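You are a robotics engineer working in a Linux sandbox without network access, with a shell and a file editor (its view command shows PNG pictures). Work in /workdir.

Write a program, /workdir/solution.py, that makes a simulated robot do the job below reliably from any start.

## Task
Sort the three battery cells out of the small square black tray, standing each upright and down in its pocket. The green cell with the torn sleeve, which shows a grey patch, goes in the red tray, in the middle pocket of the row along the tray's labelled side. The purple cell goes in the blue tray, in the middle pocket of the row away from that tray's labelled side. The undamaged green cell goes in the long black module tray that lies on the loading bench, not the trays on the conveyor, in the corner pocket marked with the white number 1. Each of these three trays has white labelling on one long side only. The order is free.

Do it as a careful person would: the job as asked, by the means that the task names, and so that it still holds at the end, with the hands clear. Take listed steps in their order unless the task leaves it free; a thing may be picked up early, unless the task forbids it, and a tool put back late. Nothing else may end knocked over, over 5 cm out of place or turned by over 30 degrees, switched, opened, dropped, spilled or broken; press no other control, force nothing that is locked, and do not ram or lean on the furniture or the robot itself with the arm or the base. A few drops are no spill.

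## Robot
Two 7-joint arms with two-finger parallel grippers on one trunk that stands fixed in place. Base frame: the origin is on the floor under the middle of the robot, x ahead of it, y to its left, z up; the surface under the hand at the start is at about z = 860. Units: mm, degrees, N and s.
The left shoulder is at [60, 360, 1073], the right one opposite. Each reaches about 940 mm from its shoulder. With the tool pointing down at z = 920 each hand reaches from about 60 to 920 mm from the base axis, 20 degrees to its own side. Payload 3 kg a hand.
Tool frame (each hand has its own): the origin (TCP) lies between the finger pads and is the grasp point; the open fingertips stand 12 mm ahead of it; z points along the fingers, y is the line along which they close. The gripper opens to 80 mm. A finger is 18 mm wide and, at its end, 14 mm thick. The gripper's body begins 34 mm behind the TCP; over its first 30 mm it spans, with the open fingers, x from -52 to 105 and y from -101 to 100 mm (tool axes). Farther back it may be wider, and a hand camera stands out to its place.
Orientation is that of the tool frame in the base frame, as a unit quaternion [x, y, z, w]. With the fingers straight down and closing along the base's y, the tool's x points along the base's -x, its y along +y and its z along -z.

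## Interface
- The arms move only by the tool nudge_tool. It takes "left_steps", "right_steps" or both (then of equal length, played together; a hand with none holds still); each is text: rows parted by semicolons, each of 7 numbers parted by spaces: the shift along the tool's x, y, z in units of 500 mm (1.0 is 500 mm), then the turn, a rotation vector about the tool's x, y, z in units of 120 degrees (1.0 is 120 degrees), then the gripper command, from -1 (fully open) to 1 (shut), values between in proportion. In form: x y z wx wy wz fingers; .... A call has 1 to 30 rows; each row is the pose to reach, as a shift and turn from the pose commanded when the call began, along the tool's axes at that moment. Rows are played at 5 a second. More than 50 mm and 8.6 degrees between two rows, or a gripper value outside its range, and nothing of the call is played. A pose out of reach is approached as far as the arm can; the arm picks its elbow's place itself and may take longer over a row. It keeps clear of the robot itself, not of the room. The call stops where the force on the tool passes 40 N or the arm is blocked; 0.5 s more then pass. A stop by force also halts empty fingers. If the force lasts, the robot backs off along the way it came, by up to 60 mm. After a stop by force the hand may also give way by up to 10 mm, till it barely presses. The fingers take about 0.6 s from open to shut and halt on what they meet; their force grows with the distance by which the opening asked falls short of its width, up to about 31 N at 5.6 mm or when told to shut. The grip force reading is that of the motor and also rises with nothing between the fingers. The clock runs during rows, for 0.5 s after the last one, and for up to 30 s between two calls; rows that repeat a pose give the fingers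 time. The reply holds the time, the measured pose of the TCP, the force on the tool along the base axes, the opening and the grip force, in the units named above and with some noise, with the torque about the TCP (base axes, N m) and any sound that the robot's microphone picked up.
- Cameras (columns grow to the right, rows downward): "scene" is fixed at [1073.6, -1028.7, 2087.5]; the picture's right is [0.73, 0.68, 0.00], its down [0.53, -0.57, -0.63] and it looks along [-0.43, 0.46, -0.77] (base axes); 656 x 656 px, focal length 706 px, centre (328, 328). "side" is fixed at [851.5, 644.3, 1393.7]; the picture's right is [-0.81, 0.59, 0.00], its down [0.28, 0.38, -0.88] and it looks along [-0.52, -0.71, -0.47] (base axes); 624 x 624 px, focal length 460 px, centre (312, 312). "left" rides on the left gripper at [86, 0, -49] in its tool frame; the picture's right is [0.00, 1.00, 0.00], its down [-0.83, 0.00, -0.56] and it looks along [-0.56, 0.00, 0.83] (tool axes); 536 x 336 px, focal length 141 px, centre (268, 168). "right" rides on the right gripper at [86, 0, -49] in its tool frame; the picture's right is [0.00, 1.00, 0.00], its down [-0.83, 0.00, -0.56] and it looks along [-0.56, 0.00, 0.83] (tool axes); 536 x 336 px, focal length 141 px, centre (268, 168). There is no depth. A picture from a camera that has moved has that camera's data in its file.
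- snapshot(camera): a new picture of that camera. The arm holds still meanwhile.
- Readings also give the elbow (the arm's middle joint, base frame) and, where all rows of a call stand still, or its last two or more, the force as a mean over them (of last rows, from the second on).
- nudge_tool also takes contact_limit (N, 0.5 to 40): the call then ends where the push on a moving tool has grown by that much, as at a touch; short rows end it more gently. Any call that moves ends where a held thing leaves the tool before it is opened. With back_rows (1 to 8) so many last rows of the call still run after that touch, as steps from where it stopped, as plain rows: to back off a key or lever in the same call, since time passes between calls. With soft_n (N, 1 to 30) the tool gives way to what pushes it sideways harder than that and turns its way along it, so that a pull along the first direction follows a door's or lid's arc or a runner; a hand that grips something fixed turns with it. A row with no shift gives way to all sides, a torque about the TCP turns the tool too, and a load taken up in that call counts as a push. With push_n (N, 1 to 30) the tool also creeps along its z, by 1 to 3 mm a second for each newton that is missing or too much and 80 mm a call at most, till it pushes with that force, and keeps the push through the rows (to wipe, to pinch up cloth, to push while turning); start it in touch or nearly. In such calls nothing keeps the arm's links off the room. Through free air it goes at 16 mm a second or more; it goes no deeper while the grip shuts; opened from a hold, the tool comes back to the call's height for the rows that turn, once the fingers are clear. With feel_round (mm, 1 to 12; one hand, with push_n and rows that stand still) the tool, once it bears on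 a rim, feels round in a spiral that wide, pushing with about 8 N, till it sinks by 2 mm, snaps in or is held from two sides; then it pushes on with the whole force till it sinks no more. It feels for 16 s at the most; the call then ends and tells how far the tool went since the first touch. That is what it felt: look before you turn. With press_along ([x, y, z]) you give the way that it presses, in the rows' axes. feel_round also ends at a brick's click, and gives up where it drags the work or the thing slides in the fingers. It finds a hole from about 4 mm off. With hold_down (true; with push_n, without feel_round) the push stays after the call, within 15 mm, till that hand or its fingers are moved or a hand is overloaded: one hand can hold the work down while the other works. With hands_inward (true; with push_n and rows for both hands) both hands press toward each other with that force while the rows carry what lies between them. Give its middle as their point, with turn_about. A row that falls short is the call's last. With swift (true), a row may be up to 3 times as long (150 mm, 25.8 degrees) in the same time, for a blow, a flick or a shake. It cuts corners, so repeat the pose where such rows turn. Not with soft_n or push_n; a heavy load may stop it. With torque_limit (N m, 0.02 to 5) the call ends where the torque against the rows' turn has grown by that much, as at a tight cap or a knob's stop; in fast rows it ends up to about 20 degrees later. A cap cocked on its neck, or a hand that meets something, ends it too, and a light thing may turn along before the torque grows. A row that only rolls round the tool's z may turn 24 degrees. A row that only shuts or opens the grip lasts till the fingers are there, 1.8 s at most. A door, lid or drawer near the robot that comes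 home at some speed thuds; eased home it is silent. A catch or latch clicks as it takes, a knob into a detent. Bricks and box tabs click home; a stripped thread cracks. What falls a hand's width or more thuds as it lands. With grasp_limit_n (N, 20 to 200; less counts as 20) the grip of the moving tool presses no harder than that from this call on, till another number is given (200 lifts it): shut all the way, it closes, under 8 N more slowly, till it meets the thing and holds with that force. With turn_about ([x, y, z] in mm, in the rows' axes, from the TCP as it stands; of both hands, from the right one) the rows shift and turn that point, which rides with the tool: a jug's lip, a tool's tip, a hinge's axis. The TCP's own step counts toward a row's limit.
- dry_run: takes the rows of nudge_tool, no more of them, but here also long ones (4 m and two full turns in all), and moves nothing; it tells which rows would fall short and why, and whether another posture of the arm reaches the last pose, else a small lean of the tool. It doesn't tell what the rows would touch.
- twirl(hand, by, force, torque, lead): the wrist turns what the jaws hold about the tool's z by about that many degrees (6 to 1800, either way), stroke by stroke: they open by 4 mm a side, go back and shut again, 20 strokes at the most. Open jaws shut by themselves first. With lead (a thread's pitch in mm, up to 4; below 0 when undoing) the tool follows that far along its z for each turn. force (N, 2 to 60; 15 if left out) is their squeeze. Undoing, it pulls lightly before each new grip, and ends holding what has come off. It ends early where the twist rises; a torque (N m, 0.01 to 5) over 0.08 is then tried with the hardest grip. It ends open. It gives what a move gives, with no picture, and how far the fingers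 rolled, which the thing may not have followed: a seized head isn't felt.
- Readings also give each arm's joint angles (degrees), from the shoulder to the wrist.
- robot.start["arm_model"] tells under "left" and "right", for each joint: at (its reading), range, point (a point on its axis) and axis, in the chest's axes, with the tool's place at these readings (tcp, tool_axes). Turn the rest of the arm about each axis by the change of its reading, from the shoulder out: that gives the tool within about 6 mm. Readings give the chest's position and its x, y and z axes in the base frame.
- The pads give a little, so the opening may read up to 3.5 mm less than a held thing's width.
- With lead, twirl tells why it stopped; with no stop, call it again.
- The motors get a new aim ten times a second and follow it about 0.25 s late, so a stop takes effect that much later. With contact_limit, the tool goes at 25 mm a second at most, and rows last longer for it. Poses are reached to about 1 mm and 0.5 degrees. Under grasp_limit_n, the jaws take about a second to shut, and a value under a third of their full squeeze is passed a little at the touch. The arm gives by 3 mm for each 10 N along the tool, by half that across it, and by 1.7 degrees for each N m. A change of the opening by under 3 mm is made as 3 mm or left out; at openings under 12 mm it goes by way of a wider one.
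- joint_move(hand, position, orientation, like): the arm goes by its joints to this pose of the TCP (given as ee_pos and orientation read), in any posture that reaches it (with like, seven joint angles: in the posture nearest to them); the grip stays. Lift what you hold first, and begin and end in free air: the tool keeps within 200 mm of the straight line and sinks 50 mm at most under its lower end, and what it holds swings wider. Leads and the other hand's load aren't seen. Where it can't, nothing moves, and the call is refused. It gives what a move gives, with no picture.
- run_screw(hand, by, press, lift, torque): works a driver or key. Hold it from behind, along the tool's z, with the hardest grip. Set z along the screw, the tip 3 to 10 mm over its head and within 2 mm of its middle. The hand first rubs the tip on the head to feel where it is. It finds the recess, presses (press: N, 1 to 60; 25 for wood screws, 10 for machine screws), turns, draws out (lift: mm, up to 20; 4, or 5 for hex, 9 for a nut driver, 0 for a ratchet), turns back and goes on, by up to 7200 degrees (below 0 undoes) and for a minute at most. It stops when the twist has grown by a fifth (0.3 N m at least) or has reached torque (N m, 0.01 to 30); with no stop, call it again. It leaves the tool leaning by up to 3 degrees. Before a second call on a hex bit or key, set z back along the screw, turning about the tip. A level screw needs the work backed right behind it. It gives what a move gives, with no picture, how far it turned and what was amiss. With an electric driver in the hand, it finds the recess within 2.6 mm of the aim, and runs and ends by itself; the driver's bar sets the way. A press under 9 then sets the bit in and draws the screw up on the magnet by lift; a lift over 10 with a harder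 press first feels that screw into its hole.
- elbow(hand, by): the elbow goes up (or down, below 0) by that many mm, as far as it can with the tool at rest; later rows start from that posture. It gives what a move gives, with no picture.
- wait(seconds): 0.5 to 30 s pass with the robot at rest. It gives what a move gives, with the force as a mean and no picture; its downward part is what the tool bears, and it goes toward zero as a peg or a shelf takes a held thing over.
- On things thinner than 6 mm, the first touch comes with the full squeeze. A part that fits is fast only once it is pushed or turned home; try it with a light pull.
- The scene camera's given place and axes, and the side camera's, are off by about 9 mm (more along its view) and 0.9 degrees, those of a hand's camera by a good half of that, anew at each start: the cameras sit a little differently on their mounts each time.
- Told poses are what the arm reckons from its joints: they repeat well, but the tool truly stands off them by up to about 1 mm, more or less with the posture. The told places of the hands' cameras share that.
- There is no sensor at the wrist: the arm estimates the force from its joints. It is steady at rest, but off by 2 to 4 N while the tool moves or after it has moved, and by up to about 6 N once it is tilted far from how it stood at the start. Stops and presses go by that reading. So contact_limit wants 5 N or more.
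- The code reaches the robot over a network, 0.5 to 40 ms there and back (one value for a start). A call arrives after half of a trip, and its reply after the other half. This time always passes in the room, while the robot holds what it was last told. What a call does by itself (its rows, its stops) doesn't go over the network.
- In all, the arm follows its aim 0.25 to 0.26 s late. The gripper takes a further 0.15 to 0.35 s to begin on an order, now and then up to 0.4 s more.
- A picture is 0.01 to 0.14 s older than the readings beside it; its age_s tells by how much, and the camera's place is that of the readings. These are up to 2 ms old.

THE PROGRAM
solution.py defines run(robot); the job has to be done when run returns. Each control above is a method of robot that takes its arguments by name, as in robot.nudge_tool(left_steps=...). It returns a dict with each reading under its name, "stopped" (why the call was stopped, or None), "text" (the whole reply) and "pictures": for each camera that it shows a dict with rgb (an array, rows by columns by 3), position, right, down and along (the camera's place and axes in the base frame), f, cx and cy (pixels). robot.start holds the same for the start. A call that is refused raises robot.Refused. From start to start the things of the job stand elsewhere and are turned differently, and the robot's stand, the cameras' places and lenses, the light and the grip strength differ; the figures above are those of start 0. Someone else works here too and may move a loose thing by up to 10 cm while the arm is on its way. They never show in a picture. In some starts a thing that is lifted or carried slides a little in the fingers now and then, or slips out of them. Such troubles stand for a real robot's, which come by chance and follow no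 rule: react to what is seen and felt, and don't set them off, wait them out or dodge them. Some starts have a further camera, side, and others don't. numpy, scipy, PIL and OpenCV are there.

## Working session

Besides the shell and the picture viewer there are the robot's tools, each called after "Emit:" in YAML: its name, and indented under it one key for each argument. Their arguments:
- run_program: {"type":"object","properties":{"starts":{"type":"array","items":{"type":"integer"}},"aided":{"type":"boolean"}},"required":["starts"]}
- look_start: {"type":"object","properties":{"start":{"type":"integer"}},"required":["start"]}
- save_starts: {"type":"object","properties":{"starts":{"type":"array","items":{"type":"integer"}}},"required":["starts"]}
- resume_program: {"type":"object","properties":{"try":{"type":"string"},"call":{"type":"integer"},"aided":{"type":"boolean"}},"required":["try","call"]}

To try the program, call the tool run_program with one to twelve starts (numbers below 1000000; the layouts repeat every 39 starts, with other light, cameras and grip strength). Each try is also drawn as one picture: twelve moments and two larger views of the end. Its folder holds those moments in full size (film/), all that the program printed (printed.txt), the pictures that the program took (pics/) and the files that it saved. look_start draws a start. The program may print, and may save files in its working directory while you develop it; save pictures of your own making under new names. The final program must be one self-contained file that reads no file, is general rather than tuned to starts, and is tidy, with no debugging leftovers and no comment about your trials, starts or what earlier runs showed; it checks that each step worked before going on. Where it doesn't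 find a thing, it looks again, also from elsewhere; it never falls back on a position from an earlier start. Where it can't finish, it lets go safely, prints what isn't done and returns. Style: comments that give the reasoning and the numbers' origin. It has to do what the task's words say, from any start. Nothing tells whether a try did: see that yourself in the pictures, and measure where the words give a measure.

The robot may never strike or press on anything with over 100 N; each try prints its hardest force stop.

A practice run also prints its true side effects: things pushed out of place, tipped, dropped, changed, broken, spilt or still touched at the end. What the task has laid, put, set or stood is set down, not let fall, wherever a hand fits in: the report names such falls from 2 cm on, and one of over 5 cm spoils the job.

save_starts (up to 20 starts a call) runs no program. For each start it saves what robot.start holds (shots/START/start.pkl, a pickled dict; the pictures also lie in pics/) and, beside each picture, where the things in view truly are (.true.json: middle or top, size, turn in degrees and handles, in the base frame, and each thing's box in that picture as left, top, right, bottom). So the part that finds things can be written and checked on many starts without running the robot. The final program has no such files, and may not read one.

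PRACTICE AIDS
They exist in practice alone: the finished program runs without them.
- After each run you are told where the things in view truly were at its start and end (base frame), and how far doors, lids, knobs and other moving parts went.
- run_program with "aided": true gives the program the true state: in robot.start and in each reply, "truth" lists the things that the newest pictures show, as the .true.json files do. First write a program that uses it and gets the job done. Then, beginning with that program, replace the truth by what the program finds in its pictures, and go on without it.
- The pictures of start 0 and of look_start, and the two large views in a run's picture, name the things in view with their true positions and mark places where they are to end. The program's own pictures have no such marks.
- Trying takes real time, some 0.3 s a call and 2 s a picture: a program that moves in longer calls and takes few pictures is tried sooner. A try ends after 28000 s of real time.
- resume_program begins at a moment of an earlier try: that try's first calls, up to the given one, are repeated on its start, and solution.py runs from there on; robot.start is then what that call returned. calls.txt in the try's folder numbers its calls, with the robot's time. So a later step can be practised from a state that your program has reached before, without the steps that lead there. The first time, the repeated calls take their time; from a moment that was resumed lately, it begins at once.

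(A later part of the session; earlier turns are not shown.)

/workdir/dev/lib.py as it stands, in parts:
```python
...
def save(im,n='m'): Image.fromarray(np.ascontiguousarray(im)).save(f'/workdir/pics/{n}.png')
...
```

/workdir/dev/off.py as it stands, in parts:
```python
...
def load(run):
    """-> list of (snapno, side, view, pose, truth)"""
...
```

View /tmp/s207.png

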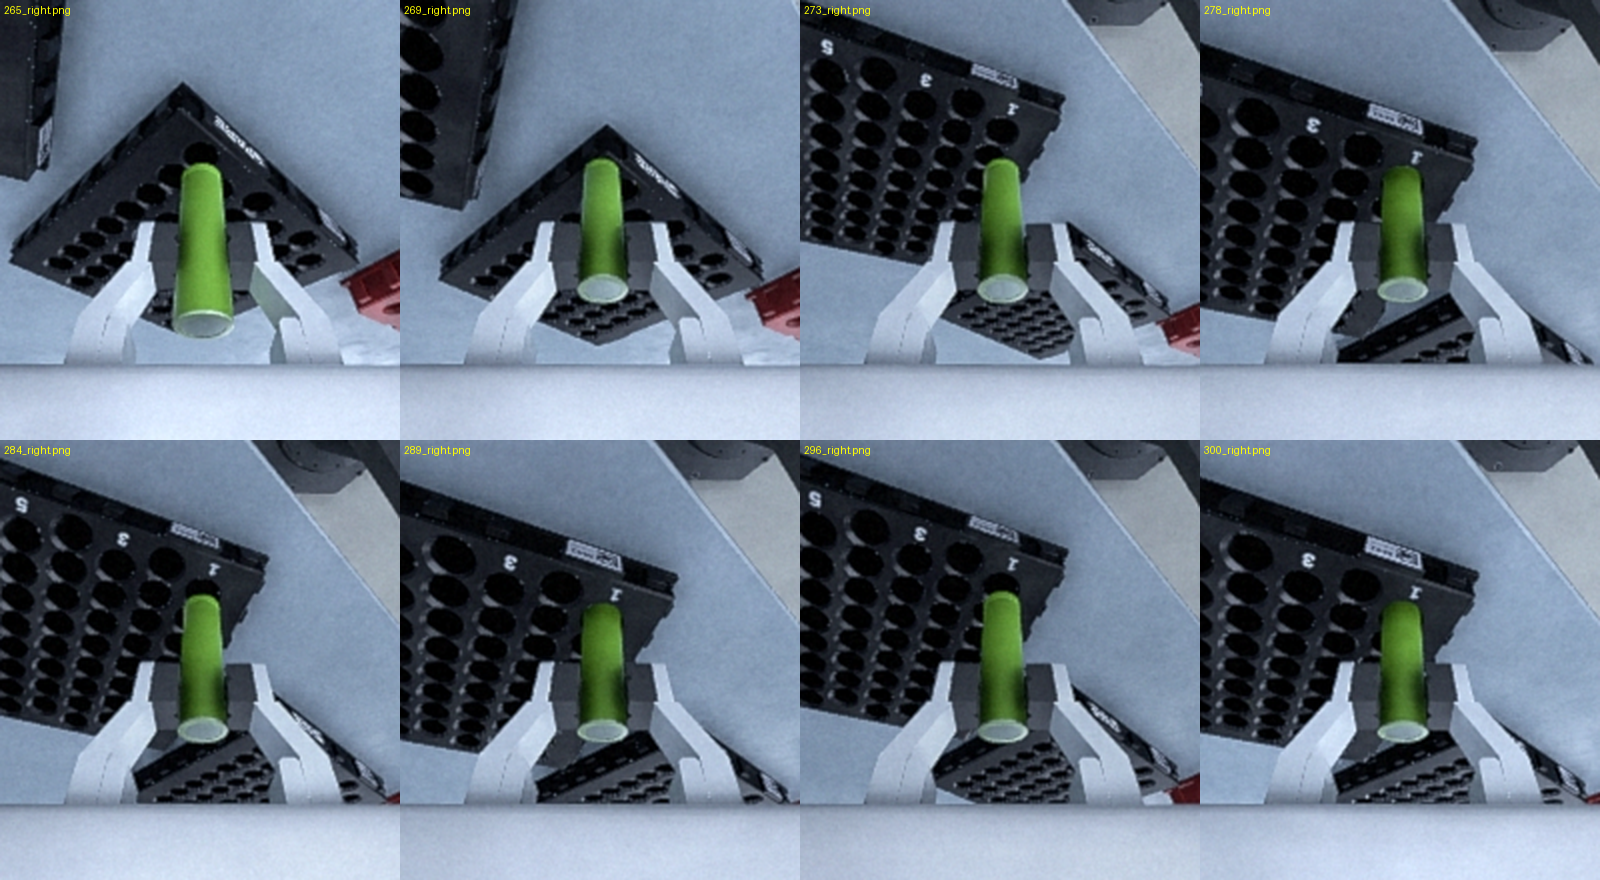

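Emit:
run_program:
  starts: [212,213,214,215,216,217,218,219,220,221,222,223]

```text
start 212: the program ran to its end; ended at 280 s after 242 calls; force stops 0; side effects: none; picture: runs/026_start212/film.png
truly, at the start (base frame, mm): torn battery cell middle [519.0, 62.0, 898.0], turned -179.0 degrees; reject tray middle front pocket top [493.0, 352.0, 864.0], turned 48.0 degrees; purple battery cell middle [663.0, 61.0, 898.0], turned 178.0 degrees; sample tray middle back pocket top [806.0, 65.0, 864.0], turned -89.0 degrees; green battery cell middle [508.0, -62.0, 898.0], turned 180.0 degrees; module tray front left corner pocket top [673.0, -387.0, 866.0], turned 139.0 degrees; reject tray middle [481.0, 339.0, 873.0], turned 48.0 degrees; spare tray middle [585.0, 0.0, 870.0], turned 180.0 degrees
truly, at the end (base frame, mm): torn battery cell middle [493.0, 353.0, 896.0], turned -180.0 degrees; reject tray middle front pocket top [493.0, 353.0, 864.0], turned 48.0 degrees; purple battery cell middle [805.0, 65.0, 896.0], turned 179.0 degrees; sample tray middle back pocket top [805.0, 65.0, 864.0], turned -89.0 degrees; green battery cell middle [673.0, -388.0, 898.0], turned -179.0 degrees; module tray front left corner pocket top [673.0, -387.0, 866.0], turned 139.0 degrees; module tray middle [569.0, -608.0, 870.0], turned 139.0 degrees; reject tray middle [481.0, 339.0, 873.0], turned 48.0 degrees
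truly, parts that move: tester power switch turns from 0 (shut) to 90 (open) degrees: 0 at the start, 0 to 0 on the way, 0 at the end; tester contact lid turns from 0 (shut) to 100 (open) degrees: 100 at the start, 100 to 100 on the way, 100 at the end; kitchen scale tare button slides from 0 (shut) to 2 (open) mm: -0 at the start, -0 to -0 on the way, -0 at the end; charger start button slides from 0 (shut) to 4 (open) mm: -0 at the start, -0 to -0 on the way, -0 at the end; charger mode switch turns from -60 (shut) to 60 (open) degrees: 0 at the start, 0 to 0 on the way, 0 at the end; charger lid turns from 0 (shut) to 100 (open) degrees: 100 at the start, 100 to 100 on the way, 100 at the end; scan button slides from 0 (shut) to 4 (open) mm: -0 at the start, -0 to -0 on the way, -0 at the end
The torn green cell stands in the red tray.
The purple cell stands in the blue tray.
The undamaged green cell stands in the module tray.

start 213: the program ran to its end; ended at 310 s after 282 calls; force stops 0; side effects: none; picture: runs/026_start213/film.png
truly, at the start (base frame, mm): torn battery cell middle [433.0, 12.0, 898.0], turned -179.0 degrees; reject tray middle front pocket top [382.0, 413.0, 864.0], turned 113.0 degrees; purple battery cell middle [578.0, 11.0, 898.0], turned 178.0 degrees; sample tray middle back pocket top [755.0, 78.0, 864.0], turned 20.0 degrees; green battery cell middle [423.0, -112.0, 898.0], turned 180.0 degrees; module tray front left corner pocket top [444.0, -772.0, 866.0], turned -18.0 degrees; spare tray middle [500.0, -50.0, 870.0], turned 180.0 degrees; reject tray middle [389.0, 397.0, 873.0], turned 113.0 degrees; sample tray middle [772.0, 84.0, 873.0], turned 20.0 degrees; module tray middle [454.0, -528.0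, 870.0], turned -18.0 degrees; kitchen scale tare button middle [809.0, -345.0, 879.0], slid to -0.0 (shut 0.0, open 2.0)
truly, at the end (base frame, mm): torn battery cell middle [382.0, 414.0, 896.0], turned -179.0 degrees; reject tray middle front pocket top [382.0, 414.0, 864.0], turned 113.0 degrees; purple battery cell middle [754.0, 77.0, 896.0], turned 177.0 degrees; sample tray middle back pocket top [755.0, 77.0, 864.0], turned 20.0 degrees; green battery cell middle [444.0, -772.0, 898.0], turned 180.0 degrees; module tray front left corner pocket top [444.0, -772.0, 866.0], turned -18.0 degrees; module tray middle [454.0, -528.0, 870.0], turned -18.0 degrees; reject tray middle [389.0, 397.0, 873.0], turned 113.0 degrees
truly, parts that move: kitchen scale tare button slides from 0 (shut) to 2 (open) mm: -0 at the start, -0 to -0 on the way, -0 at the end; tester power switch turns from 0 (shut) to 90 (open) degrees: 0 at the start, 0 to 0 on the way, 0 at the end; tester contact pin slides from 0 (shut) to 4 (open) mm: -0 at the start, -0 to -0 on the way, -0 at the end; tester contact lid turns from 0 (shut) to 100 (open) degrees: 100 at the start, 100 to 100 on the way, 100 at the end; scan button slides from 0 (shut) to 4 (open) mm: -0 at the start, -0 to -0 on the way, -0 at the end; charger start button slides from 0 (shut) to 4 (open) mm: -0 at the start, -0 to -0 on the way, -0 at the end; charger mode switch turns from -60 (shut) to 60 (open) degrees: 0 at the start, 0 to 0 on the way, 0 at the end; charger lid turns from 0 (shut) to 100 (open) degrees: 100 at the start, 100 to 100 on the way, 100 at the end
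The torn green cell stands in the red tray.
The purple cell stands in the blue tray.
The undamaged green cell stands in the module tray.

start 214: the program ran to its end; ended at 277 s after 242 calls; force stops 0; side effects: none; picture: runs/026_start214/film.png
truly, at the start (base frame, mm): torn battery cell middle [427.0, 112.0, 898.0], turned -179.0 degrees; reject tray middle front pocket top [446.0, 248.0, 864.0], turned 161.0 degrees; purple battery cell middle [571.0, 111.0, 898.0], turned 178.0 degrees; sample tray middle back pocket top [732.0, 278.0, 864.0], turned 33.0 degrees; green battery cell middle [416.0, -12.0, 898.0], turned 180.0 degrees; module tray front left corner pocket top [258.0, -207.0, 866.0], turned -167.0 degrees; reject tray middle [463.0, 242.0, 873.0], turned 161.0 degrees; kitchen scale tare button middle [759.0, -295.0, 879.0], slid to -0.0 (shut 0.0, open 2.0); tester contact lid middle [817.0, 455.0, 1004.0], turned to 100.0 degrees (shut 0.0, open 100.0); kitchen scale middle [845.0, -240.0, 869.0], turned -90.0 degrees; tester power switch middle [724.0, 551.0, 912.0], turned to 0.0 degrees (shut 0.0, open 90.0); sample tray middle [747.0, 288.0, 873.0], turned 33.0 degrees; spare tray middle [493.0, 50.0, 870.0], turned 180.0 degrees
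truly, at the end (base frame, mm): torn battery cell middle [446.0, 247.0, 896.0], turned -180.0 degrees; reject tray middle front pocket top [446.0, 248.0, 864.0], turned 161.0 degrees; purple battery cell middle [732.0, 277.0, 896.0], turned -167.0 degrees; sample tray middle back pocket top [732.0, 277.0, 864.0], turned 33.0 degrees; green battery cell middle [259.0, -206.0, 898.0], turned 179.0 degrees; module tray front left corner pocket top [258.0, -207.0, 866.0], turned -167.0 degrees; module tray middle [375.0, -421.0, 870.0], turned -167.0 degrees; tester power switch middle [724.0, 551.0, 912.0], turned to 0.0 degrees (shut 0.0, open 90.0); charger start button middle [705.0, -766.0, 904.0], slid to -0.0 (shut 0.0, open 4.0)
truly, parts that move: kitchen scale tare button slides from 0 (shut) to 2 (open) mm: -0 at the start, -0 to -0 on the way, -0 at the end; tester contact lid turns from 0 (shut) to 100 (open) degrees: 100 at the start, 100 to 100 on the way, 100 at the end; tester power switch turns from 0 (shut) to 90 (open) degrees: 0 at the start, 0 to 0 on the way, 0 at the end; charger start button slides from 0 (shut) to 4 (open) mm: -0 at the start, -0 to -0 on the way, -0 at the end; tester contact pin slides from 0 (shut) to 4 (open) mm: -0 at the start, -0 to -0 on the way, -0 at the end; charger mode switch turns from -60 (shut) to 60 (open) degrees: 0 at the start, 0 to 0 on the way, 0 at the end; charger lid turns from 0 (shut) to 100 (open) degrees: 100 at the start, 100 to 100 on the way, 100 at the end; scan button slides from 0 (shut) to 4 (open) mm: -0 at the start, -0 to -0 on the way, -0 at the end
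The torn green cell stands in the red tray.
The purple cell stands in the blue tray.
The undamaged green cell stands in the module tray.

start 215: the program ran to its end; ended at 268 s after 239 calls; force stops 0; side effects: none; picture: runs/026_start215/film.png
truly, at the start (base frame, mm): torn battery cell middle [434.0, 69.0, 898.0], turned -179.0 degrees; reject tray middle front pocket top [420.0, 269.0, 864.0], turned -64.0 degrees; purple battery cell middle [578.0, 68.0, 898.0], turned 178.0 degrees; sample tray middle back pocket top [535.0, 464.0, 864.0], turned 19.0 degrees; green battery cell middle [423.0, -55.0, 898.0], turned 180.0 degrees; module tray front left corner pocket top [373.0, -161.0, 866.0], turned 174.0 degrees; spare tray middle [500.0, 7.0, 870.0], turned 180.0 degrees; sample tray middle [552.0, 470.0, 873.0], turned 19.0 degrees; reject tray middle [412.0, 285.0, 873.0], turned -64.0 degrees; tester power switch middle [774.0, 551.0, 912.0], turned to 0.0 degrees (shut 0.0, open 90.0); tester contact lid middle [867.0, 455.0, 1004.0], turned to 100.0 degrees (shut 0.0, open 100.0)
truly, at the end (base frame, mm): torn battery cell middle [420.0, 269.0, 896.0], turned -180.0 degrees; reject tray middle front pocket top [420.0, 268.0, 864.0], turned -64.0 degrees; purple battery cell middle [534.0, 464.0, 896.0], turned 178.0 degrees; sample tray middle back pocket top [535.0, 464.0, 864.0], turned 19.0 degrees; green battery cell middle [372.0, -160.0, 898.0], turned 180.0 degrees; module tray front left corner pocket top [373.0, -161.0, 866.0], turned 174.0 degrees; sample tray middle [552.0, 470.0, 873.0], turned 19.0 degrees; module tray middle [414.0, -401.0, 870.0], turned 174.0 degrees
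truly, parts that move: tester power switch turns from 0 (shut) to 90 (open) degrees: 0 at the start, 0 to 0 on the way, 0 at the end; tester contact lid turns from 0 (shut) to 100 (open) degrees: 100 at the start, 100 to 100 on the way, 100 at the end; kitchen scale tare button slides from 0 (shut) to 2 (open) mm: -0 at the start, -0 to -0 on the way, -0 at the end
The torn green cell stands in the red tray.
The purple cell stands in the blue tray.
The undamaged green cell stands in the module tray.

start 216: the program ran to its end; ended at 423 s after 359 calls; force stops 0; side effects: none; picture: runs/026_start216/film.png
truly, at the start (base frame, mm): torn battery cell middle [247.0, 112.0, 898.0], turned -179.0 degrees; reject tray middle front pocket top [312.0, 429.0, 864.0], turned -32.0 degrees; purple battery cell middle [391.0, 111.0, 898.0], turned 178.0 degrees; sample tray middle back pocket top [345.0, 237.0, 864.0], turned 78.0 degrees; green battery cell middle [236.0, -12.0, 898.0], turned 180.0 degrees; module tray front left corner pocket top [361.0, -297.0, 866.0], turned -176.0 degrees; tester contact lid middle [767.0, 455.0, 1004.0], turned to 100.0 degrees (shut 0.0, open 100.0); tester power switch middle [674.0, 551.0, 912.0], turned to 0.0 degrees (shut 0.0, open 90.0); kitchen scale tare button middle [709.0, -295.0, 879.0], slid to -0.0 (shut 0.0, open 2.0); kitchen scale middle [795.0, -240.0, 869.0], turned -90.0 degrees; spare tray middle [313.0, 50.0, 870.0], turned 180.0 degrees; reject tray middle [297.0, 439.0, 873.0], turned -32.0 degrees; sample tray middle [348.0, 255.0, 873.0], turned 78.0 degrees
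truly, at the end (base frame, mm): torn battery cell middle [312.0, 429.0, 896.0], turned -149.0 degrees; reject tray middle front pocket top [312.0, 429.0, 864.0], turned -32.0 degrees; purple battery cell middle [345.0, 238.0, 896.0], turned 178.0 degrees; sample tray middle back pocket top [344.0, 238.0, 864.0], turned 78.0 degrees; green battery cell middle [360.0, -296.0, 898.0], turned 174.0 degrees; module tray front left corner pocket top [360.0, -296.0, 866.0], turned -176.0 degrees; module tray middle [443.0, -525.0, 870.0], turned -176.0 degrees; reject tray middle [297.0, 439.0, 873.0], turned -32.0 degrees; tester power switch middle [674.0, 551.0, 912.0], turned to 0.0 degrees (shut 0.0, open 90.0); marker pen middle [643.0, -600.0, 869.0], turned -96.0 degrees; tester contact lid middle [767.0, 455.0, 1004.0], turned to 100.0 degrees (shut 0.0, open 100.0); charger mode switch middle [712.0, -779.0, 912.0], turned to 0.0 degrees (shut -60.0, open 60.0)
truly, parts that move: tester contact lid turns from 0 (shut) to 100 (open) degrees: 100 at the start, 100 to 100 on the way, 100 at the end; tester power switch turns from 0 (shut) to 90 (open) degrees: 0 at the start, 0 to 0 on the way, 0 at the end; kitchen scale tare button slides from 0 (shut) to 2 (open) mm: -0 at the start, -0 to -0 on the way, -0 at the end; scan button slides from 0 (shut) to 4 (open) mm: -0 at the start, -0 to -0 on the way, -0 at the end; charger mode switch turns from -60 (shut) to 60 (open) degrees: 0 at the start, 0 to 0 on the way, 0 at the end; charger start button slides from 0 (shut) to 4 (open) mm: -0 at the start, -0 to -0 on the way, -0 at the end; charger lid turns from 0 (shut) to 100 (open) degrees: 100 at the start, 100 to 100 on the way, 100 at the end
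torn green cell: the cell has slid in the fingers; looking again
undamaged green cell: the cell has slid in the fingers; looking again
undamaged green cell: the cell has left the fingers; looking again
undamaged green cell: the cell has left the fingers; looking again
The torn green cell stands in the red tray.
The purple cell stands in the blue tray.
The undamaged green cell stands in the module tray.

start 217: the program ran to its end; ended at 266 s after 238 calls; force stops 0; side effects: none; picture: runs/026_start217/film.png
truly, at the start (base frame, mm): torn battery cell middle [334.0, 150.0, 898.0], turned -179.0 degrees; reject tray middle front pocket top [388.0, 348.0, 864.0], turned 9.0 degrees; purple battery cell middle [478.0, 149.0, 898.0], turned 178.0 degrees; sample tray middle back pocket top [634.0, 125.0, 864.0], turned 109.0 degrees; green battery cell middle [323.0, 26.0, 898.0], turned 180.0 degrees; module tray front left corner pocket top [473.0, -90.0, 866.0], turned -180.0 degrees; reject tray middle [370.0, 345.0, 873.0], turned 9.0 degrees; kitchen scale tare button middle [709.0, -295.0, 879.0], slid to -0.0 (shut 0.0, open 2.0); module tray middle [541.0, -324.0, 870.0], turned -180.0 degrees; kitchen scale middle [795.0, -240.0, 869.0], turned -90.0 degrees; sample tray middle [628.0, 142.0, 873.0], turned 109.0 degrees; tester contact lid middle [767.0, 455.0, 1004.0], turned to 100.0 degrees (shut 0.0, open 100.0); spare tray middle [400.0, 88.0, 870.0], turned 180.0 degrees; tester power switch middle [674.0, 551.0, 912.0], turned to 0.0 degrees (shut 0.0, open 90.0); scan button middle [782.0, -422.0, 890.0], slid to -0.0 (shut 0.0, open 4.0); code reader middle [787.0, -422.0, 876.0], turned 180.0 degrees
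truly, at the end (base frame, mm): torn battery cell middle [390.0, 347.0, 896.0], turned -177.0 degrees; reject tray middle front pocket top [389.0, 348.0, 864.0], turned 9.0 degrees; purple battery cell middle [634.0, 125.0, 896.0], turned 179.0 degrees; sample tray middle back pocket top [634.0, 125.0, 864.0], turned 109.0 degrees; green battery cell middle [473.0, -90.0, 898.0], turned 180.0 degrees; module tray front left corner pocket top [473.0, -90.0, 866.0], turned -180.0 degrees; tester power switch middle [674.0, 551.0, 912.0], turned to 0.0 degrees (shut 0.0, open 90.0); charger start button middle [655.0, -766.0, 904.0], slid to -0.0 (shut 0.0, open 4.0); reject tray middle [371.0, 345.0, 873.0], turned 9.0 degrees; charger mode switch middle [712.0, -779.0, 912.0], turned to 0.0 degrees (shut -60.0, open 60.0); tester contact lid middle [767.0, 455.0, 1004.0], turned to 100.0 degrees (shut 0.0, open 100.0)
truly, parts that move: kitchen scale tare button slides from 0 (shut) to 2 (open) mm: -0 at the start, -0 to -0 on the way, -0 at the end; tester contact lid turns from 0 (shut) to 100 (open) degrees: 100 at the start, 100 to 100 on the way, 100 at the end; tester power switch turns from 0 (shut) to 90 (open) degrees: 0 at the start, 0 to 0 on the way, 0 at the end; scan button slides from 0 (shut) to 4 (open) mm: -0 at the start, -0 to -0 on the way, -0 at the end; charger start button slides from 0 (shut) to 4 (open) mm: -0 at the start, -0 to -0 on the way, -0 at the end; charger mode switch turns from -60 (shut) to 60 (open) degrees: 0 at the start, 0 to 0 on the way, 0 at the end; charger lid turns from 0 (shut) to 100 (open) degrees: 100 at the start, 100 to 100 on the way, 100 at the end
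The torn green cell stands in the red tray.
The purple cell stands in the blue tray.
The undamaged green cell stands in the module tray.

start 218: the program ran to its end; ended at 304 s after 284 calls; force stops 0; side effects: none; picture: runs/026_start218/film.png
truly, at the start (base frame, mm): torn battery cell middle [428.0, 62.0, 898.0], turned -179.0 degrees; reject tray middle front pocket top [546.0, 379.0, 864.0], turned 10.0 degrees; purple battery cell middle [573.0, 62.0, 898.0], turned 178.0 degrees; sample tray middle back pocket top [726.0, 94.0, 864.0], turned -3.0 degrees; green battery cell middle [418.0, -62.0, 898.0], turned 180.0 degrees; module tray front left corner pocket top [595.0, -639.0, 866.0], turned 3.0 degrees; reject tray middle [528.0, 376.0, 873.0], turned 10.0 degrees; module tray middle [517.0, -408.0, 870.0], turned 3.0 degrees; tester contact lid middle [817.0, 405.0, 1004.0], turned to 100.0 degrees (shut 0.0, open 100.0); kitchen scale tare button middle [759.0, -345.0, 879.0], slid to -0.0 (shut 0.0, open 2.0); tester power switch middle [724.0, 501.0, 912.0], turned to 0.0 degrees (shut 0.0, open 90.0); sample tray middle [744.0, 93.0, 873.0], turned -3.0 degrees; kitchen scale middle [845.0, -290.0, 869.0], turned -90.0 degrees; spare tray middle [495.0, 0.0, 870.0], turned 180.0 degrees; cell tester plug middle [967.0, 250.0, 955.0], turned -90.0 degrees; scan button middle [877.0, -510.0, 890.0], slid to -0.0 (shut 0.0, open 4.0)
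truly, at the end (base frame, mm): torn battery cell middle [546.0, 379.0, 896.0], turned -179.0 degrees; reject tray middle front pocket top [546.0, 379.0, 864.0], turned 10.0 degrees; purple battery cell middle [726.0, 93.0, 896.0], turned 178.0 degrees; sample tray middle back pocket top [726.0, 94.0, 864.0], turned -3.0 degrees; green battery cell middle [595.0, -639.0, 898.0], turned 179.0 degrees; module tray front left corner pocket top [595.0, -639.0, 866.0], turned 3.0 degrees; module tray middle [517.0, -408.0, 870.0], turned 3.0 degrees; reject tray middle [528.0, 376.0, 873.0], turned 10.0 degrees; tester power switch middle [724.0, 501.0, 912.0], turned to 0.0 degrees (shut 0.0, open 90.0)
truly, parts that move: tester contact lid turns from 0 (shut) to 100 (open) degrees: 100 at the start, 100 to 100 on the way, 100 at the end; kitchen scale tare button slides from 0 (shut) to 2 (open) mm: -0 at the start, -0 to -0 on the way, -0 at the end; tester power switch turns from 0 (shut) to 90 (open) degrees: 0 at the start, 0 to 0 on the way, 0 at the end; scan button slides from 0 (shut) to 4 (open) mm: -0 at the start, -0 to -0 on the way, -0 at the end; charger start button slides from 0 (shut) to 4 (open) mm: -0 at the start, -0 to -0 on the way, -0 at the end; charger mode switch turns from -60 (shut) to 60 (open) degrees: 0 at the start, 0 to 0 on the way, 0 at the end; charger lid turns from 0 (shut) to 100 (open) degrees: 100 at the start, 100 to 100 on the way, 100 at the end
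The torn green cell stands in the red tray.
The purple cell stands in the blue tray.
The undamaged green cell stands in the module tray.

start 219: the program ran to its end; ended at 480 s after 408 calls; force stops 0; side effects: none; picture: runs/026_start219/film.png
truly, at the start (base frame, mm): torn battery cell middle [583.0, 50.0, 898.0], turned -179.0 degrees; reject tray middle front pocket top [546.0, 377.0, 864.0], turned 26.0 degrees; purple battery cell middle [728.0, 50.0, 898.0], turned 178.0 degrees; sample tray middle back pocket top [553.0, 186.0, 864.0], turned 125.0 degrees; green battery cell middle [573.0, -74.0, 898.0], turned 180.0 degrees; module tray front left corner pocket top [519.0, -396.0, 866.0], turned 177.0 degrees; sample tray middle [543.0, 201.0, 873.0], turned 125.0 degrees; spare tray middle [650.0, -12.0, 870.0], turned 180.0 degrees; reject tray middle [530.0, 369.0, 873.0], turned 26.0 degrees
truly, at the end (base frame, mm): torn battery cell middle [546.0, 378.0, 896.0], turned 180.0 degrees; reject tray middle front pocket top [546.0, 378.0, 864.0], turned 27.0 degrees; purple battery cell middle [553.0, 187.0, 896.0], turned 178.0 degrees; sample tray middle back pocket top [553.0, 186.0, 864.0], turned 125.0 degrees; green battery cell middle [518.0, -397.0, 898.0], turned 2.0 degrees; module tray front left corner pocket top [518.0, -397.0, 866.0], turned 177.0 degrees; module tray middle [575.0, -634.0, 870.0], turned 177.0 degrees; reject tray middle [530.0, 369.0, 873.0], turned 27.0 degrees
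truly, parts that move: tester power switch turns from 0 (shut) to 90 (open) degrees: 0 at the start, 0 to 0 on the way, 0 at the end; tester contact lid turns from 0 (shut) to 100 (open) degrees: 100 at the start, 100 to 100 on the way, 100 at the end; scan button slides from 0 (shut) to 4 (open) mm: -0 at the start, -0 to -0 on the way, -0 at the end; kitchen scale tare button slides from 0 (shut) to 2 (open) mm: -0 at the start, -0 to -0 on the way, -0 at the end
undamaged green cell: the cell has left the fingers; looking again
undamaged green cell: the cell has moved; looking again
undamaged green cell: the cell has left the fingers; looking again
The torn green cell stands in the red tray.
The purple cell stands in the blue tray.
The undamaged green cell stands in the module tray.

start 220: the program ran to its end; ended at 276 s after 247 calls; force stops 0; side effects: none; picture: runs/026_start220/film.png
truly, at the start (base frame, mm): torn battery cell middle [383.0, 44.0, 898.0], turned -179.0 degrees; reject tray middle front pocket top [337.0, 259.0, 864.0], turned 132.0 degrees; purple battery cell middle [528.0, 44.0, 898.0], turned 178.0 degrees; sample tray middle back pocket top [572.0, 180.0, 864.0], turned 155.0 degrees; green battery cell middle [373.0, -80.0, 898.0], turned 180.0 degrees; module tray front left corner pocket top [256.0, -352.0, 866.0], turned -153.0 degrees; tester contact lid middle [817.0, 355.0, 1004.0], turned to 100.0 degrees (shut 0.0, open 100.0); sample tray middle [556.0, 187.0, 873.0], turned 155.0 degrees; spare tray middle [450.0, -18.0, 870.0], turned 180.0 degrees; tester power switch middle [724.0, 451.0, 912.0], turned to 0.0 degrees (shut 0.0, open 90.0); kitchen scale tare button middle [759.0,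 -395.0, 879.0], slid to -0.0 (shut 0.0, open 2.0); cell tester plug middle [967.0, 200.0, 955.0], turned -90.0 degrees; reject tray middle [349.0, 246.0, 873.0], turned 132.0 degrees; cell tester cord middle [919.0, 242.0, 875.0]; kitchen scale middle [845.0, -340.0, 869.0], turned -90.0 degrees; module tray middle [423.0, -530.0, 870.0], turned -153.0 degrees
truly, at the end (base frame, mm): torn battery cell middle [337.0, 259.0, 896.0], turned -179.0 degrees; reject tray middle front pocket top [337.0, 259.0, 864.0], turned 132.0 degrees; purple battery cell middle [572.0, 179.0, 896.0], turned 177.0 degrees; sample tray middle back pocket top [572.0, 180.0, 864.0], turned 155.0 degrees; green battery cell middle [255.0, -351.0, 898.0], turned 180.0 degrees; module tray front left corner pocket top [256.0, -351.0, 866.0], turned -153.0 degrees; module tray middle [423.0, -529.0, 870.0], turned -153.0 degrees
truly, parts that move: tester contact lid turns from 0 (shut) to 100 (open) degrees: 100 at the start, 100 to 100 on the way, 100 at the end; tester power switch turns from 0 (shut) to 90 (open) degrees: 0 at the start, 0 to 0 on the way, 0 at the end; kitchen scale tare button slides from 0 (shut) to 2 (open) mm: -0 at the start, -0 to -0 on the way, -0 at the end; scan button slides from 0 (shut) to 4 (open) mm: -0 at the start, -0 to -0 on the way, -0 at the end; charger start button slides from 0 (shut) to 4 (open) mm: -0 at the start, -0 to -0 on the way, -0 at the end; charger lid turns from 0 (shut) to 100 (open) degrees: 100 at the start, 100 to 100 on the way, 100 at the end; charger mode switch turns from -60 (shut) to 60 (open) degrees: 0 at the start, 0 to 0 on the way, 0 at the end
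The torn green cell stands in the red tray.
The purple cell stands in the blue tray.
The undamaged green cell stands in the module tray.

start 221: the program ran to its end; ended at 321 s after 295 calls; force stops 0; side effects: none; picture: runs/026_start221/film.png
truly, at the start (base frame, mm): torn battery cell middle [383.0, 136.0, 898.0], turned -179.0 degrees; reject tray middle front pocket top [310.0, 513.0, 864.0], turned 165.0 degrees; purple battery cell middle [528.0, 136.0, 898.0], turned 178.0 degrees; sample tray middle back pocket top [529.0, 552.0, 864.0], turned -70.0 degrees; green battery cell middle [373.0, 12.0, 898.0], turned 180.0 degrees; module tray front left corner pocket top [469.0, -594.0, 866.0], turned 0.0 degrees; spare tray middle [450.0, 74.0, 870.0], turned 180.0 degrees; tester contact lid middle [817.0, 455.0, 1004.0], turned to 100.0 degrees (shut 0.0, open 100.0); sample tray middle [535.0, 535.0, 873.0], turned -70.0 degrees; tester power switch middle [724.0, 551.0, 912.0], turned to 0.0 degrees (shut 0.0, open 90.0); reject tray middle [327.0, 508.0, 873.0], turned 165.0 degrees; kitchen scale tare button middle [759.0, -295.0, 879.0], slid to -0.0 (shut 0.0, open 2.0)
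truly, at the end (base frame, mm): torn battery cell middle [311.0, 512.0, 896.0], turned -150.0 degrees; reject tray middle front pocket top [310.0, 512.0, 864.0], turned 165.0 degrees; purple battery cell middle [528.0, 551.0, 896.0], turned 179.0 degrees; sample tray middle back pocket top [527.0, 551.0, 864.0], turned -70.0 degrees; green battery cell middle [469.0, -594.0, 898.0], turned -180.0 degrees; module tray front left corner pocket top [469.0, -594.0, 866.0], turned 0.0 degrees; reject tray middle [327.0, 508.0, 873.0], turned 165.0 degrees; sample tray middle [534.0, 534.0, 873.0], turned -70.0 degrees; module tray middle [400.0, -360.0, 870.0], turned 0.0 degrees; tester power switch middle [724.0, 551.0, 912.0], turned to 0.0 degrees (shut 0.0, open 90.0)
truly, parts that move: tester contact lid turns from 0 (shut) to 100 (open) degrees: 100 at the start, 100 to 100 on the way, 100 at the end; tester power switch turns from 0 (shut) to 90 (open) degrees: 0 at the start, 0 to 0 on the way, 0 at the end; kitchen scale tare button slides from 0 (shut) to 2 (open) mm: -0 at the start, -0 to -0 on the way, -0 at the end; charger start button slides from 0 (shut) to 4 (open) mm: -0 at the start, -0 to -0 on the way, -0 at the end; charger mode switch turns from -60 (shut) to 60 (open) degrees: 0 at the start, 0 to 0 on the way, 0 at the end; scan button slides from 0 (shut) to 4 (open) mm: -0 at the start, -0 to -0 on the way, -0 at the end; charger lid turns from 0 (shut) to 100 (open) degrees: 100 at the start, 100 to 100 on the way, 100 at the end
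The torn green cell stands in the red tray.
The purple cell stands in the blue tray.
The undamaged green cell stands in the module tray.

start 222: the program ran to its end; ended at 300 s after 263 calls; force stops 0; side effects: none; picture: runs/026_start222/film.png
truly, at the start (base frame, mm): torn battery cell middle [364.0, 112.0, 898.0], turned -179.0 degrees; reject tray middle front pocket top [321.0, 538.0, 864.0], turned 74.0 degrees; purple battery cell middle [508.0, 111.0, 898.0], turned 178.0 degrees; sample tray middle back pocket top [497.0, 503.0, 864.0], turned -72.0 degrees; green battery cell middle [353.0, -12.0, 898.0], turned 180.0 degrees; module tray front left corner pocket top [621.0, -659.0, 866.0], turned 34.0 degrees; kitchen scale tare button middle [709.0, -295.0, 879.0], slid to -0.0 (shut 0.0, open 2.0); sample tray middle [502.0, 486.0, 873.0], turned -72.0 degrees; kitchen scale middle [795.0, -240.0, 869.0], turned -90.0 degrees; tester contact lid middle [767.0, 455.0, 1004.0], turned to 100.0 degrees (shut 0.0, open 100.0); spare tray middle [430.0, 50.0, 870.0], turned 180.0 degrees; reject tray middle [316.0, 521.0, 873.0], turned 74.0 degrees; tester power switch middle [674.0, 551.0, 912.0], turned to 0.0 degrees (shut 0.0, open 90.0)
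truly, at the end (base frame, mm): torn battery cell middle [321.0, 538.0, 896.0], turned -179.0 degrees; reject tray middle front pocket top [321.0, 538.0, 864.0], turned 74.0 degrees; purple battery cell middle [495.0, 504.0, 896.0], turned 178.0 degrees; sample tray middle back pocket top [496.0, 503.0, 864.0], turned -72.0 degrees; green battery cell middle [620.0, -659.0, 898.0], turned 60.0 degrees; module tray front left corner pocket top [620.0, -659.0, 866.0], turned 34.0 degrees; reject tray middle [316.0, 521.0, 873.0], turned 74.0 degrees; module tray middle [435.0, -501.0, 870.0], turned 34.0 degrees; sample tray middle [502.0, 486.0, 873.0], turned -72.0 degrees; tester power switch middle [674.0, 551.0, 912.0], turned to 0.0 degrees (shut 0.0, open 90.0); charger start button middle [655.0, -766.0, 904.0], slid to -0.0 (shut 0.0, open 4.0); charger mode switch middle [712.0, -779.0, 912.0], turned to 0.0 degrees (shut -60.0, open 60.0); tester contact lid middle [767.0, 455.0, 1004.0], turned to 100.0 degrees (shut 0.0, open 100.0)
truly, parts that move: kitchen scale tare button slides from 0 (shut) to 2 (open) mm: -0 at the start, -0 to -0 on the way, -0 at the end; tester contact lid turns from 0 (shut) to 100 (open) degrees: 100 at the start, 100 to 100 on the way, 100 at the end; tester power switch turns from 0 (shut) to 90 (open) degrees: 0 at the start, 0 to 0 on the way, 0 at the end; charger start button slides from 0 (shut) to 4 (open) mm: -0 at the start, -0 to -0 on the way, -0 at the end; charger mode switch turns from -60 (shut) to 60 (open) degrees: 0 at the start, 0 to 0 on the way, 0 at the end; charger lid turns from 0 (shut) to 100 (open) degrees: 100 at the start, 100 to 100 on the way, 100 at the end; scan button slides from 0 (shut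) to 4 (open) mm: -0 at the start, -0 to -0 on the way, -0 at the end
The torn green cell stands in the red tray.
The purple cell stands in the blue tray.
The undamaged green cell stands in the module tray.

start 223: the program ran to its end; ended at 332 s after 298 calls; force stops 0; side effects: none; picture: runs/026_start223/film.png
truly, at the start (base frame, mm): torn battery cell middle [369.0, -38.0, 898.0], turned -179.0 degrees; reject tray middle front pocket top [373.0, 326.0, 864.0], turned -121.0 degrees; purple battery cell middle [514.0, -38.0, 898.0], turned 178.0 degrees; sample tray middle back pocket top [671.0, 21.0, 864.0], turned 30.0 degrees; green battery cell middle [359.0, -162.0, 898.0], turned 180.0 degrees; module tray front left corner pocket top [583.0, -824.0, 866.0], turned 15.0 degrees; sample tray middle [687.0, 30.0, 873.0], turned 30.0 degrees; spare tray middle [436.0, -100.0, 870.0], turned 180.0 degrees; tester contact lid middle [767.0, 305.0, 1004.0], turned to 100.0 degrees (shut 0.0, open 100.0); cell tester plug middle [917.0, 150.0, 955.0], turned -90.0 degrees; cell tester cord middle [869.0, 192.0, 875.0]; tester power switch middle [674.0, 401.0, 912.0], turned to 0.0 degrees (shut 0.0, open 90.0); module tray middle [457.0, -615.0, 870.0], turned 15.0 degrees
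truly, at the end (base frame, mm): torn battery cell middle [372.0, 325.0, 896.0], turned -180.0 degrees; reject tray middle front pocket top [373.0, 325.0, 864.0], turned -121.0 degrees; purple battery cell middle [672.0, 21.0, 896.0], turned 180.0 degrees; sample tray middle back pocket top [671.0, 21.0, 864.0], turned 30.0 degrees; green battery cell middle [583.0, -824.0, 898.0], turned 120.0 degrees; module tray front left corner pocket top [583.0, -824.0, 866.0], turned 15.0 degrees; module tray middle [457.0, -615.0, 870.0], turned 15.0 degrees; reject tray middle [382.0, 341.0, 873.0], turned -121.0 degrees; tester power switch middle [674.0, 401.0, 912.0], turned to 0.0 degrees (shut 0.0, open 90.0)
truly, parts that move: tester contact lid turns from 0 (shut) to 100 (open) degrees: 100 at the start, 100 to 100 on the way, 100 at the end; tester power switch turns from 0 (shut) to 90 (open) degrees: 0 at the start, 0 to 0 on the way, 0 at the end; kitchen scale tare button slides from 0 (shut) to 2 (open) mm: -0 at the start, -0 to -0 on the way, -0 at the end; tester contact pin slides from 0 (shut) to 4 (open) mm: -0 at the start, -0 to -0 on the way, -0 at the end; scan button slides from 0 (shut) to 4 (open) mm: -0 at the start, -0 to -0 on the way, -0 at the end; charger start button slides from 0 (shut) to 4 (open) mm: -0 at the start, -0 to -0 on the way, -0 at the end; charger mode switch turns from -60 (shut) to 60 (open) degrees: 0 at the start, 0 to 0 on the way, 0 at the end; charger lid turns from 0 (shut) to 100 (open) degrees: 100 at the start, 100 to 100 on the way, 100 at the end
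undamaged green cell: the cell has left the fingers; looking again
undamaged green cell: the cell has left the fingers; looking again
The torn green cell stands in the red tray.
The purple cell stands in the blue tray.
The undamaged green cell stands in the module tray.
```

```bash
cd /workdir && python3 - <<'E'
import glob,json,os,numpy as np
from PIL import Image, ImageDraw
goal={218:(595,-639),216:(360,-296),219:(518,-397),223:(583,-824)}
W=Image.new('RGB',(4*360,2*360))
for k,(s,g) in enumerate(goal.items()):
    fs=sorted(glob.glob(f'runs/026_start{s}/pics/*_right.png'),key=lambda f:int(os.path.basename(f).split('_')[0]))
    got=[]
    for f in fs[::-1]:
        j=json.load(open(f[:-4]+'.json'))
        d=np.array([*g,915.])-j['position']
        if np.linalg.norm(d)>260: continue
        z=d@j['along']; u=j['cx']+j['f']*(d@j['right'])/z; v=j['cy']+j['f']*(d@j['down'])/z
        im=Image.open(f).crop((int(u-45),int(v-45),int(u+45),int(v+45))).resize((360,360),Image.LANCZOS)
        ImageDraw.Draw(im).text((4,4),f'{s} '+os.path.basename(f),fill='yellow')
        got.append(im)
        if len(got)==2: break
    for r,im in enumerate(got): W.paste(im,(360*k,360*r))
W.save('/tmp/ends.png')
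E
```

```text
(no output)
```

View /tmp/ends.png

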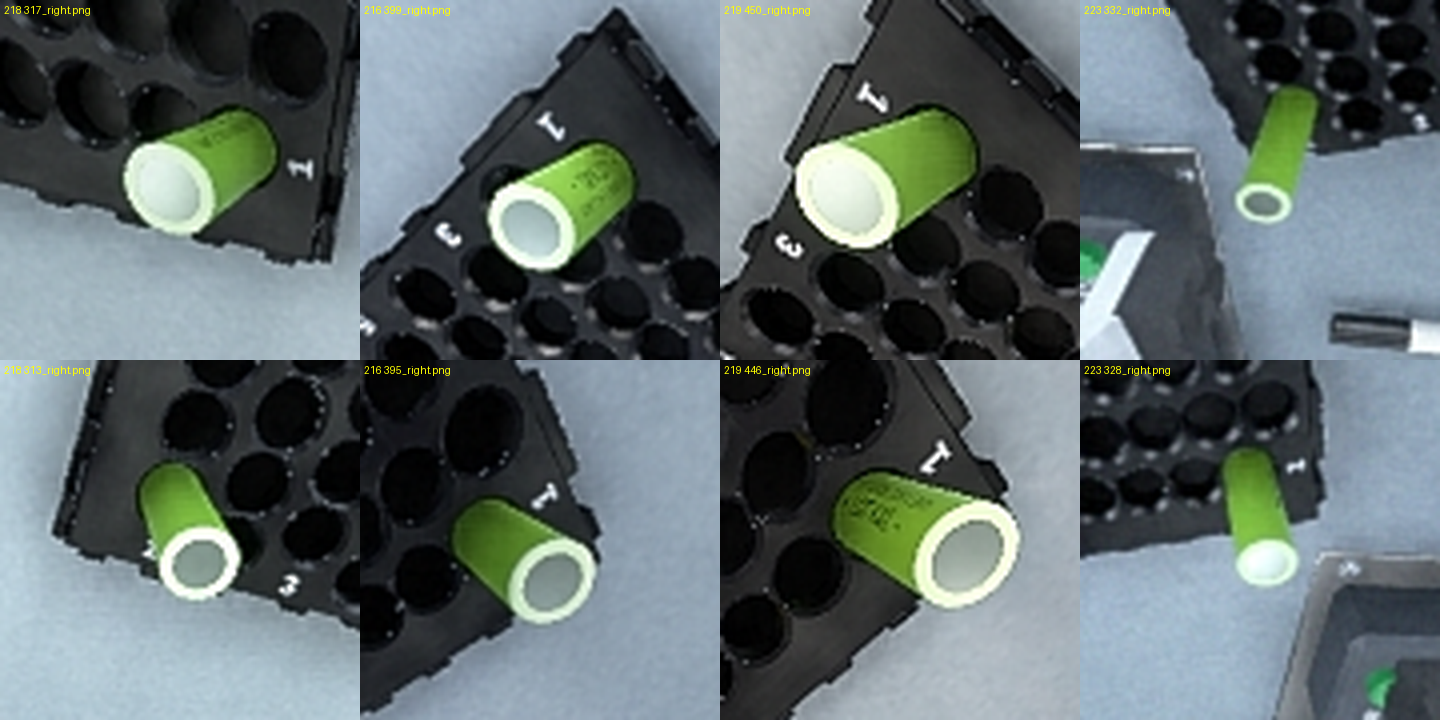

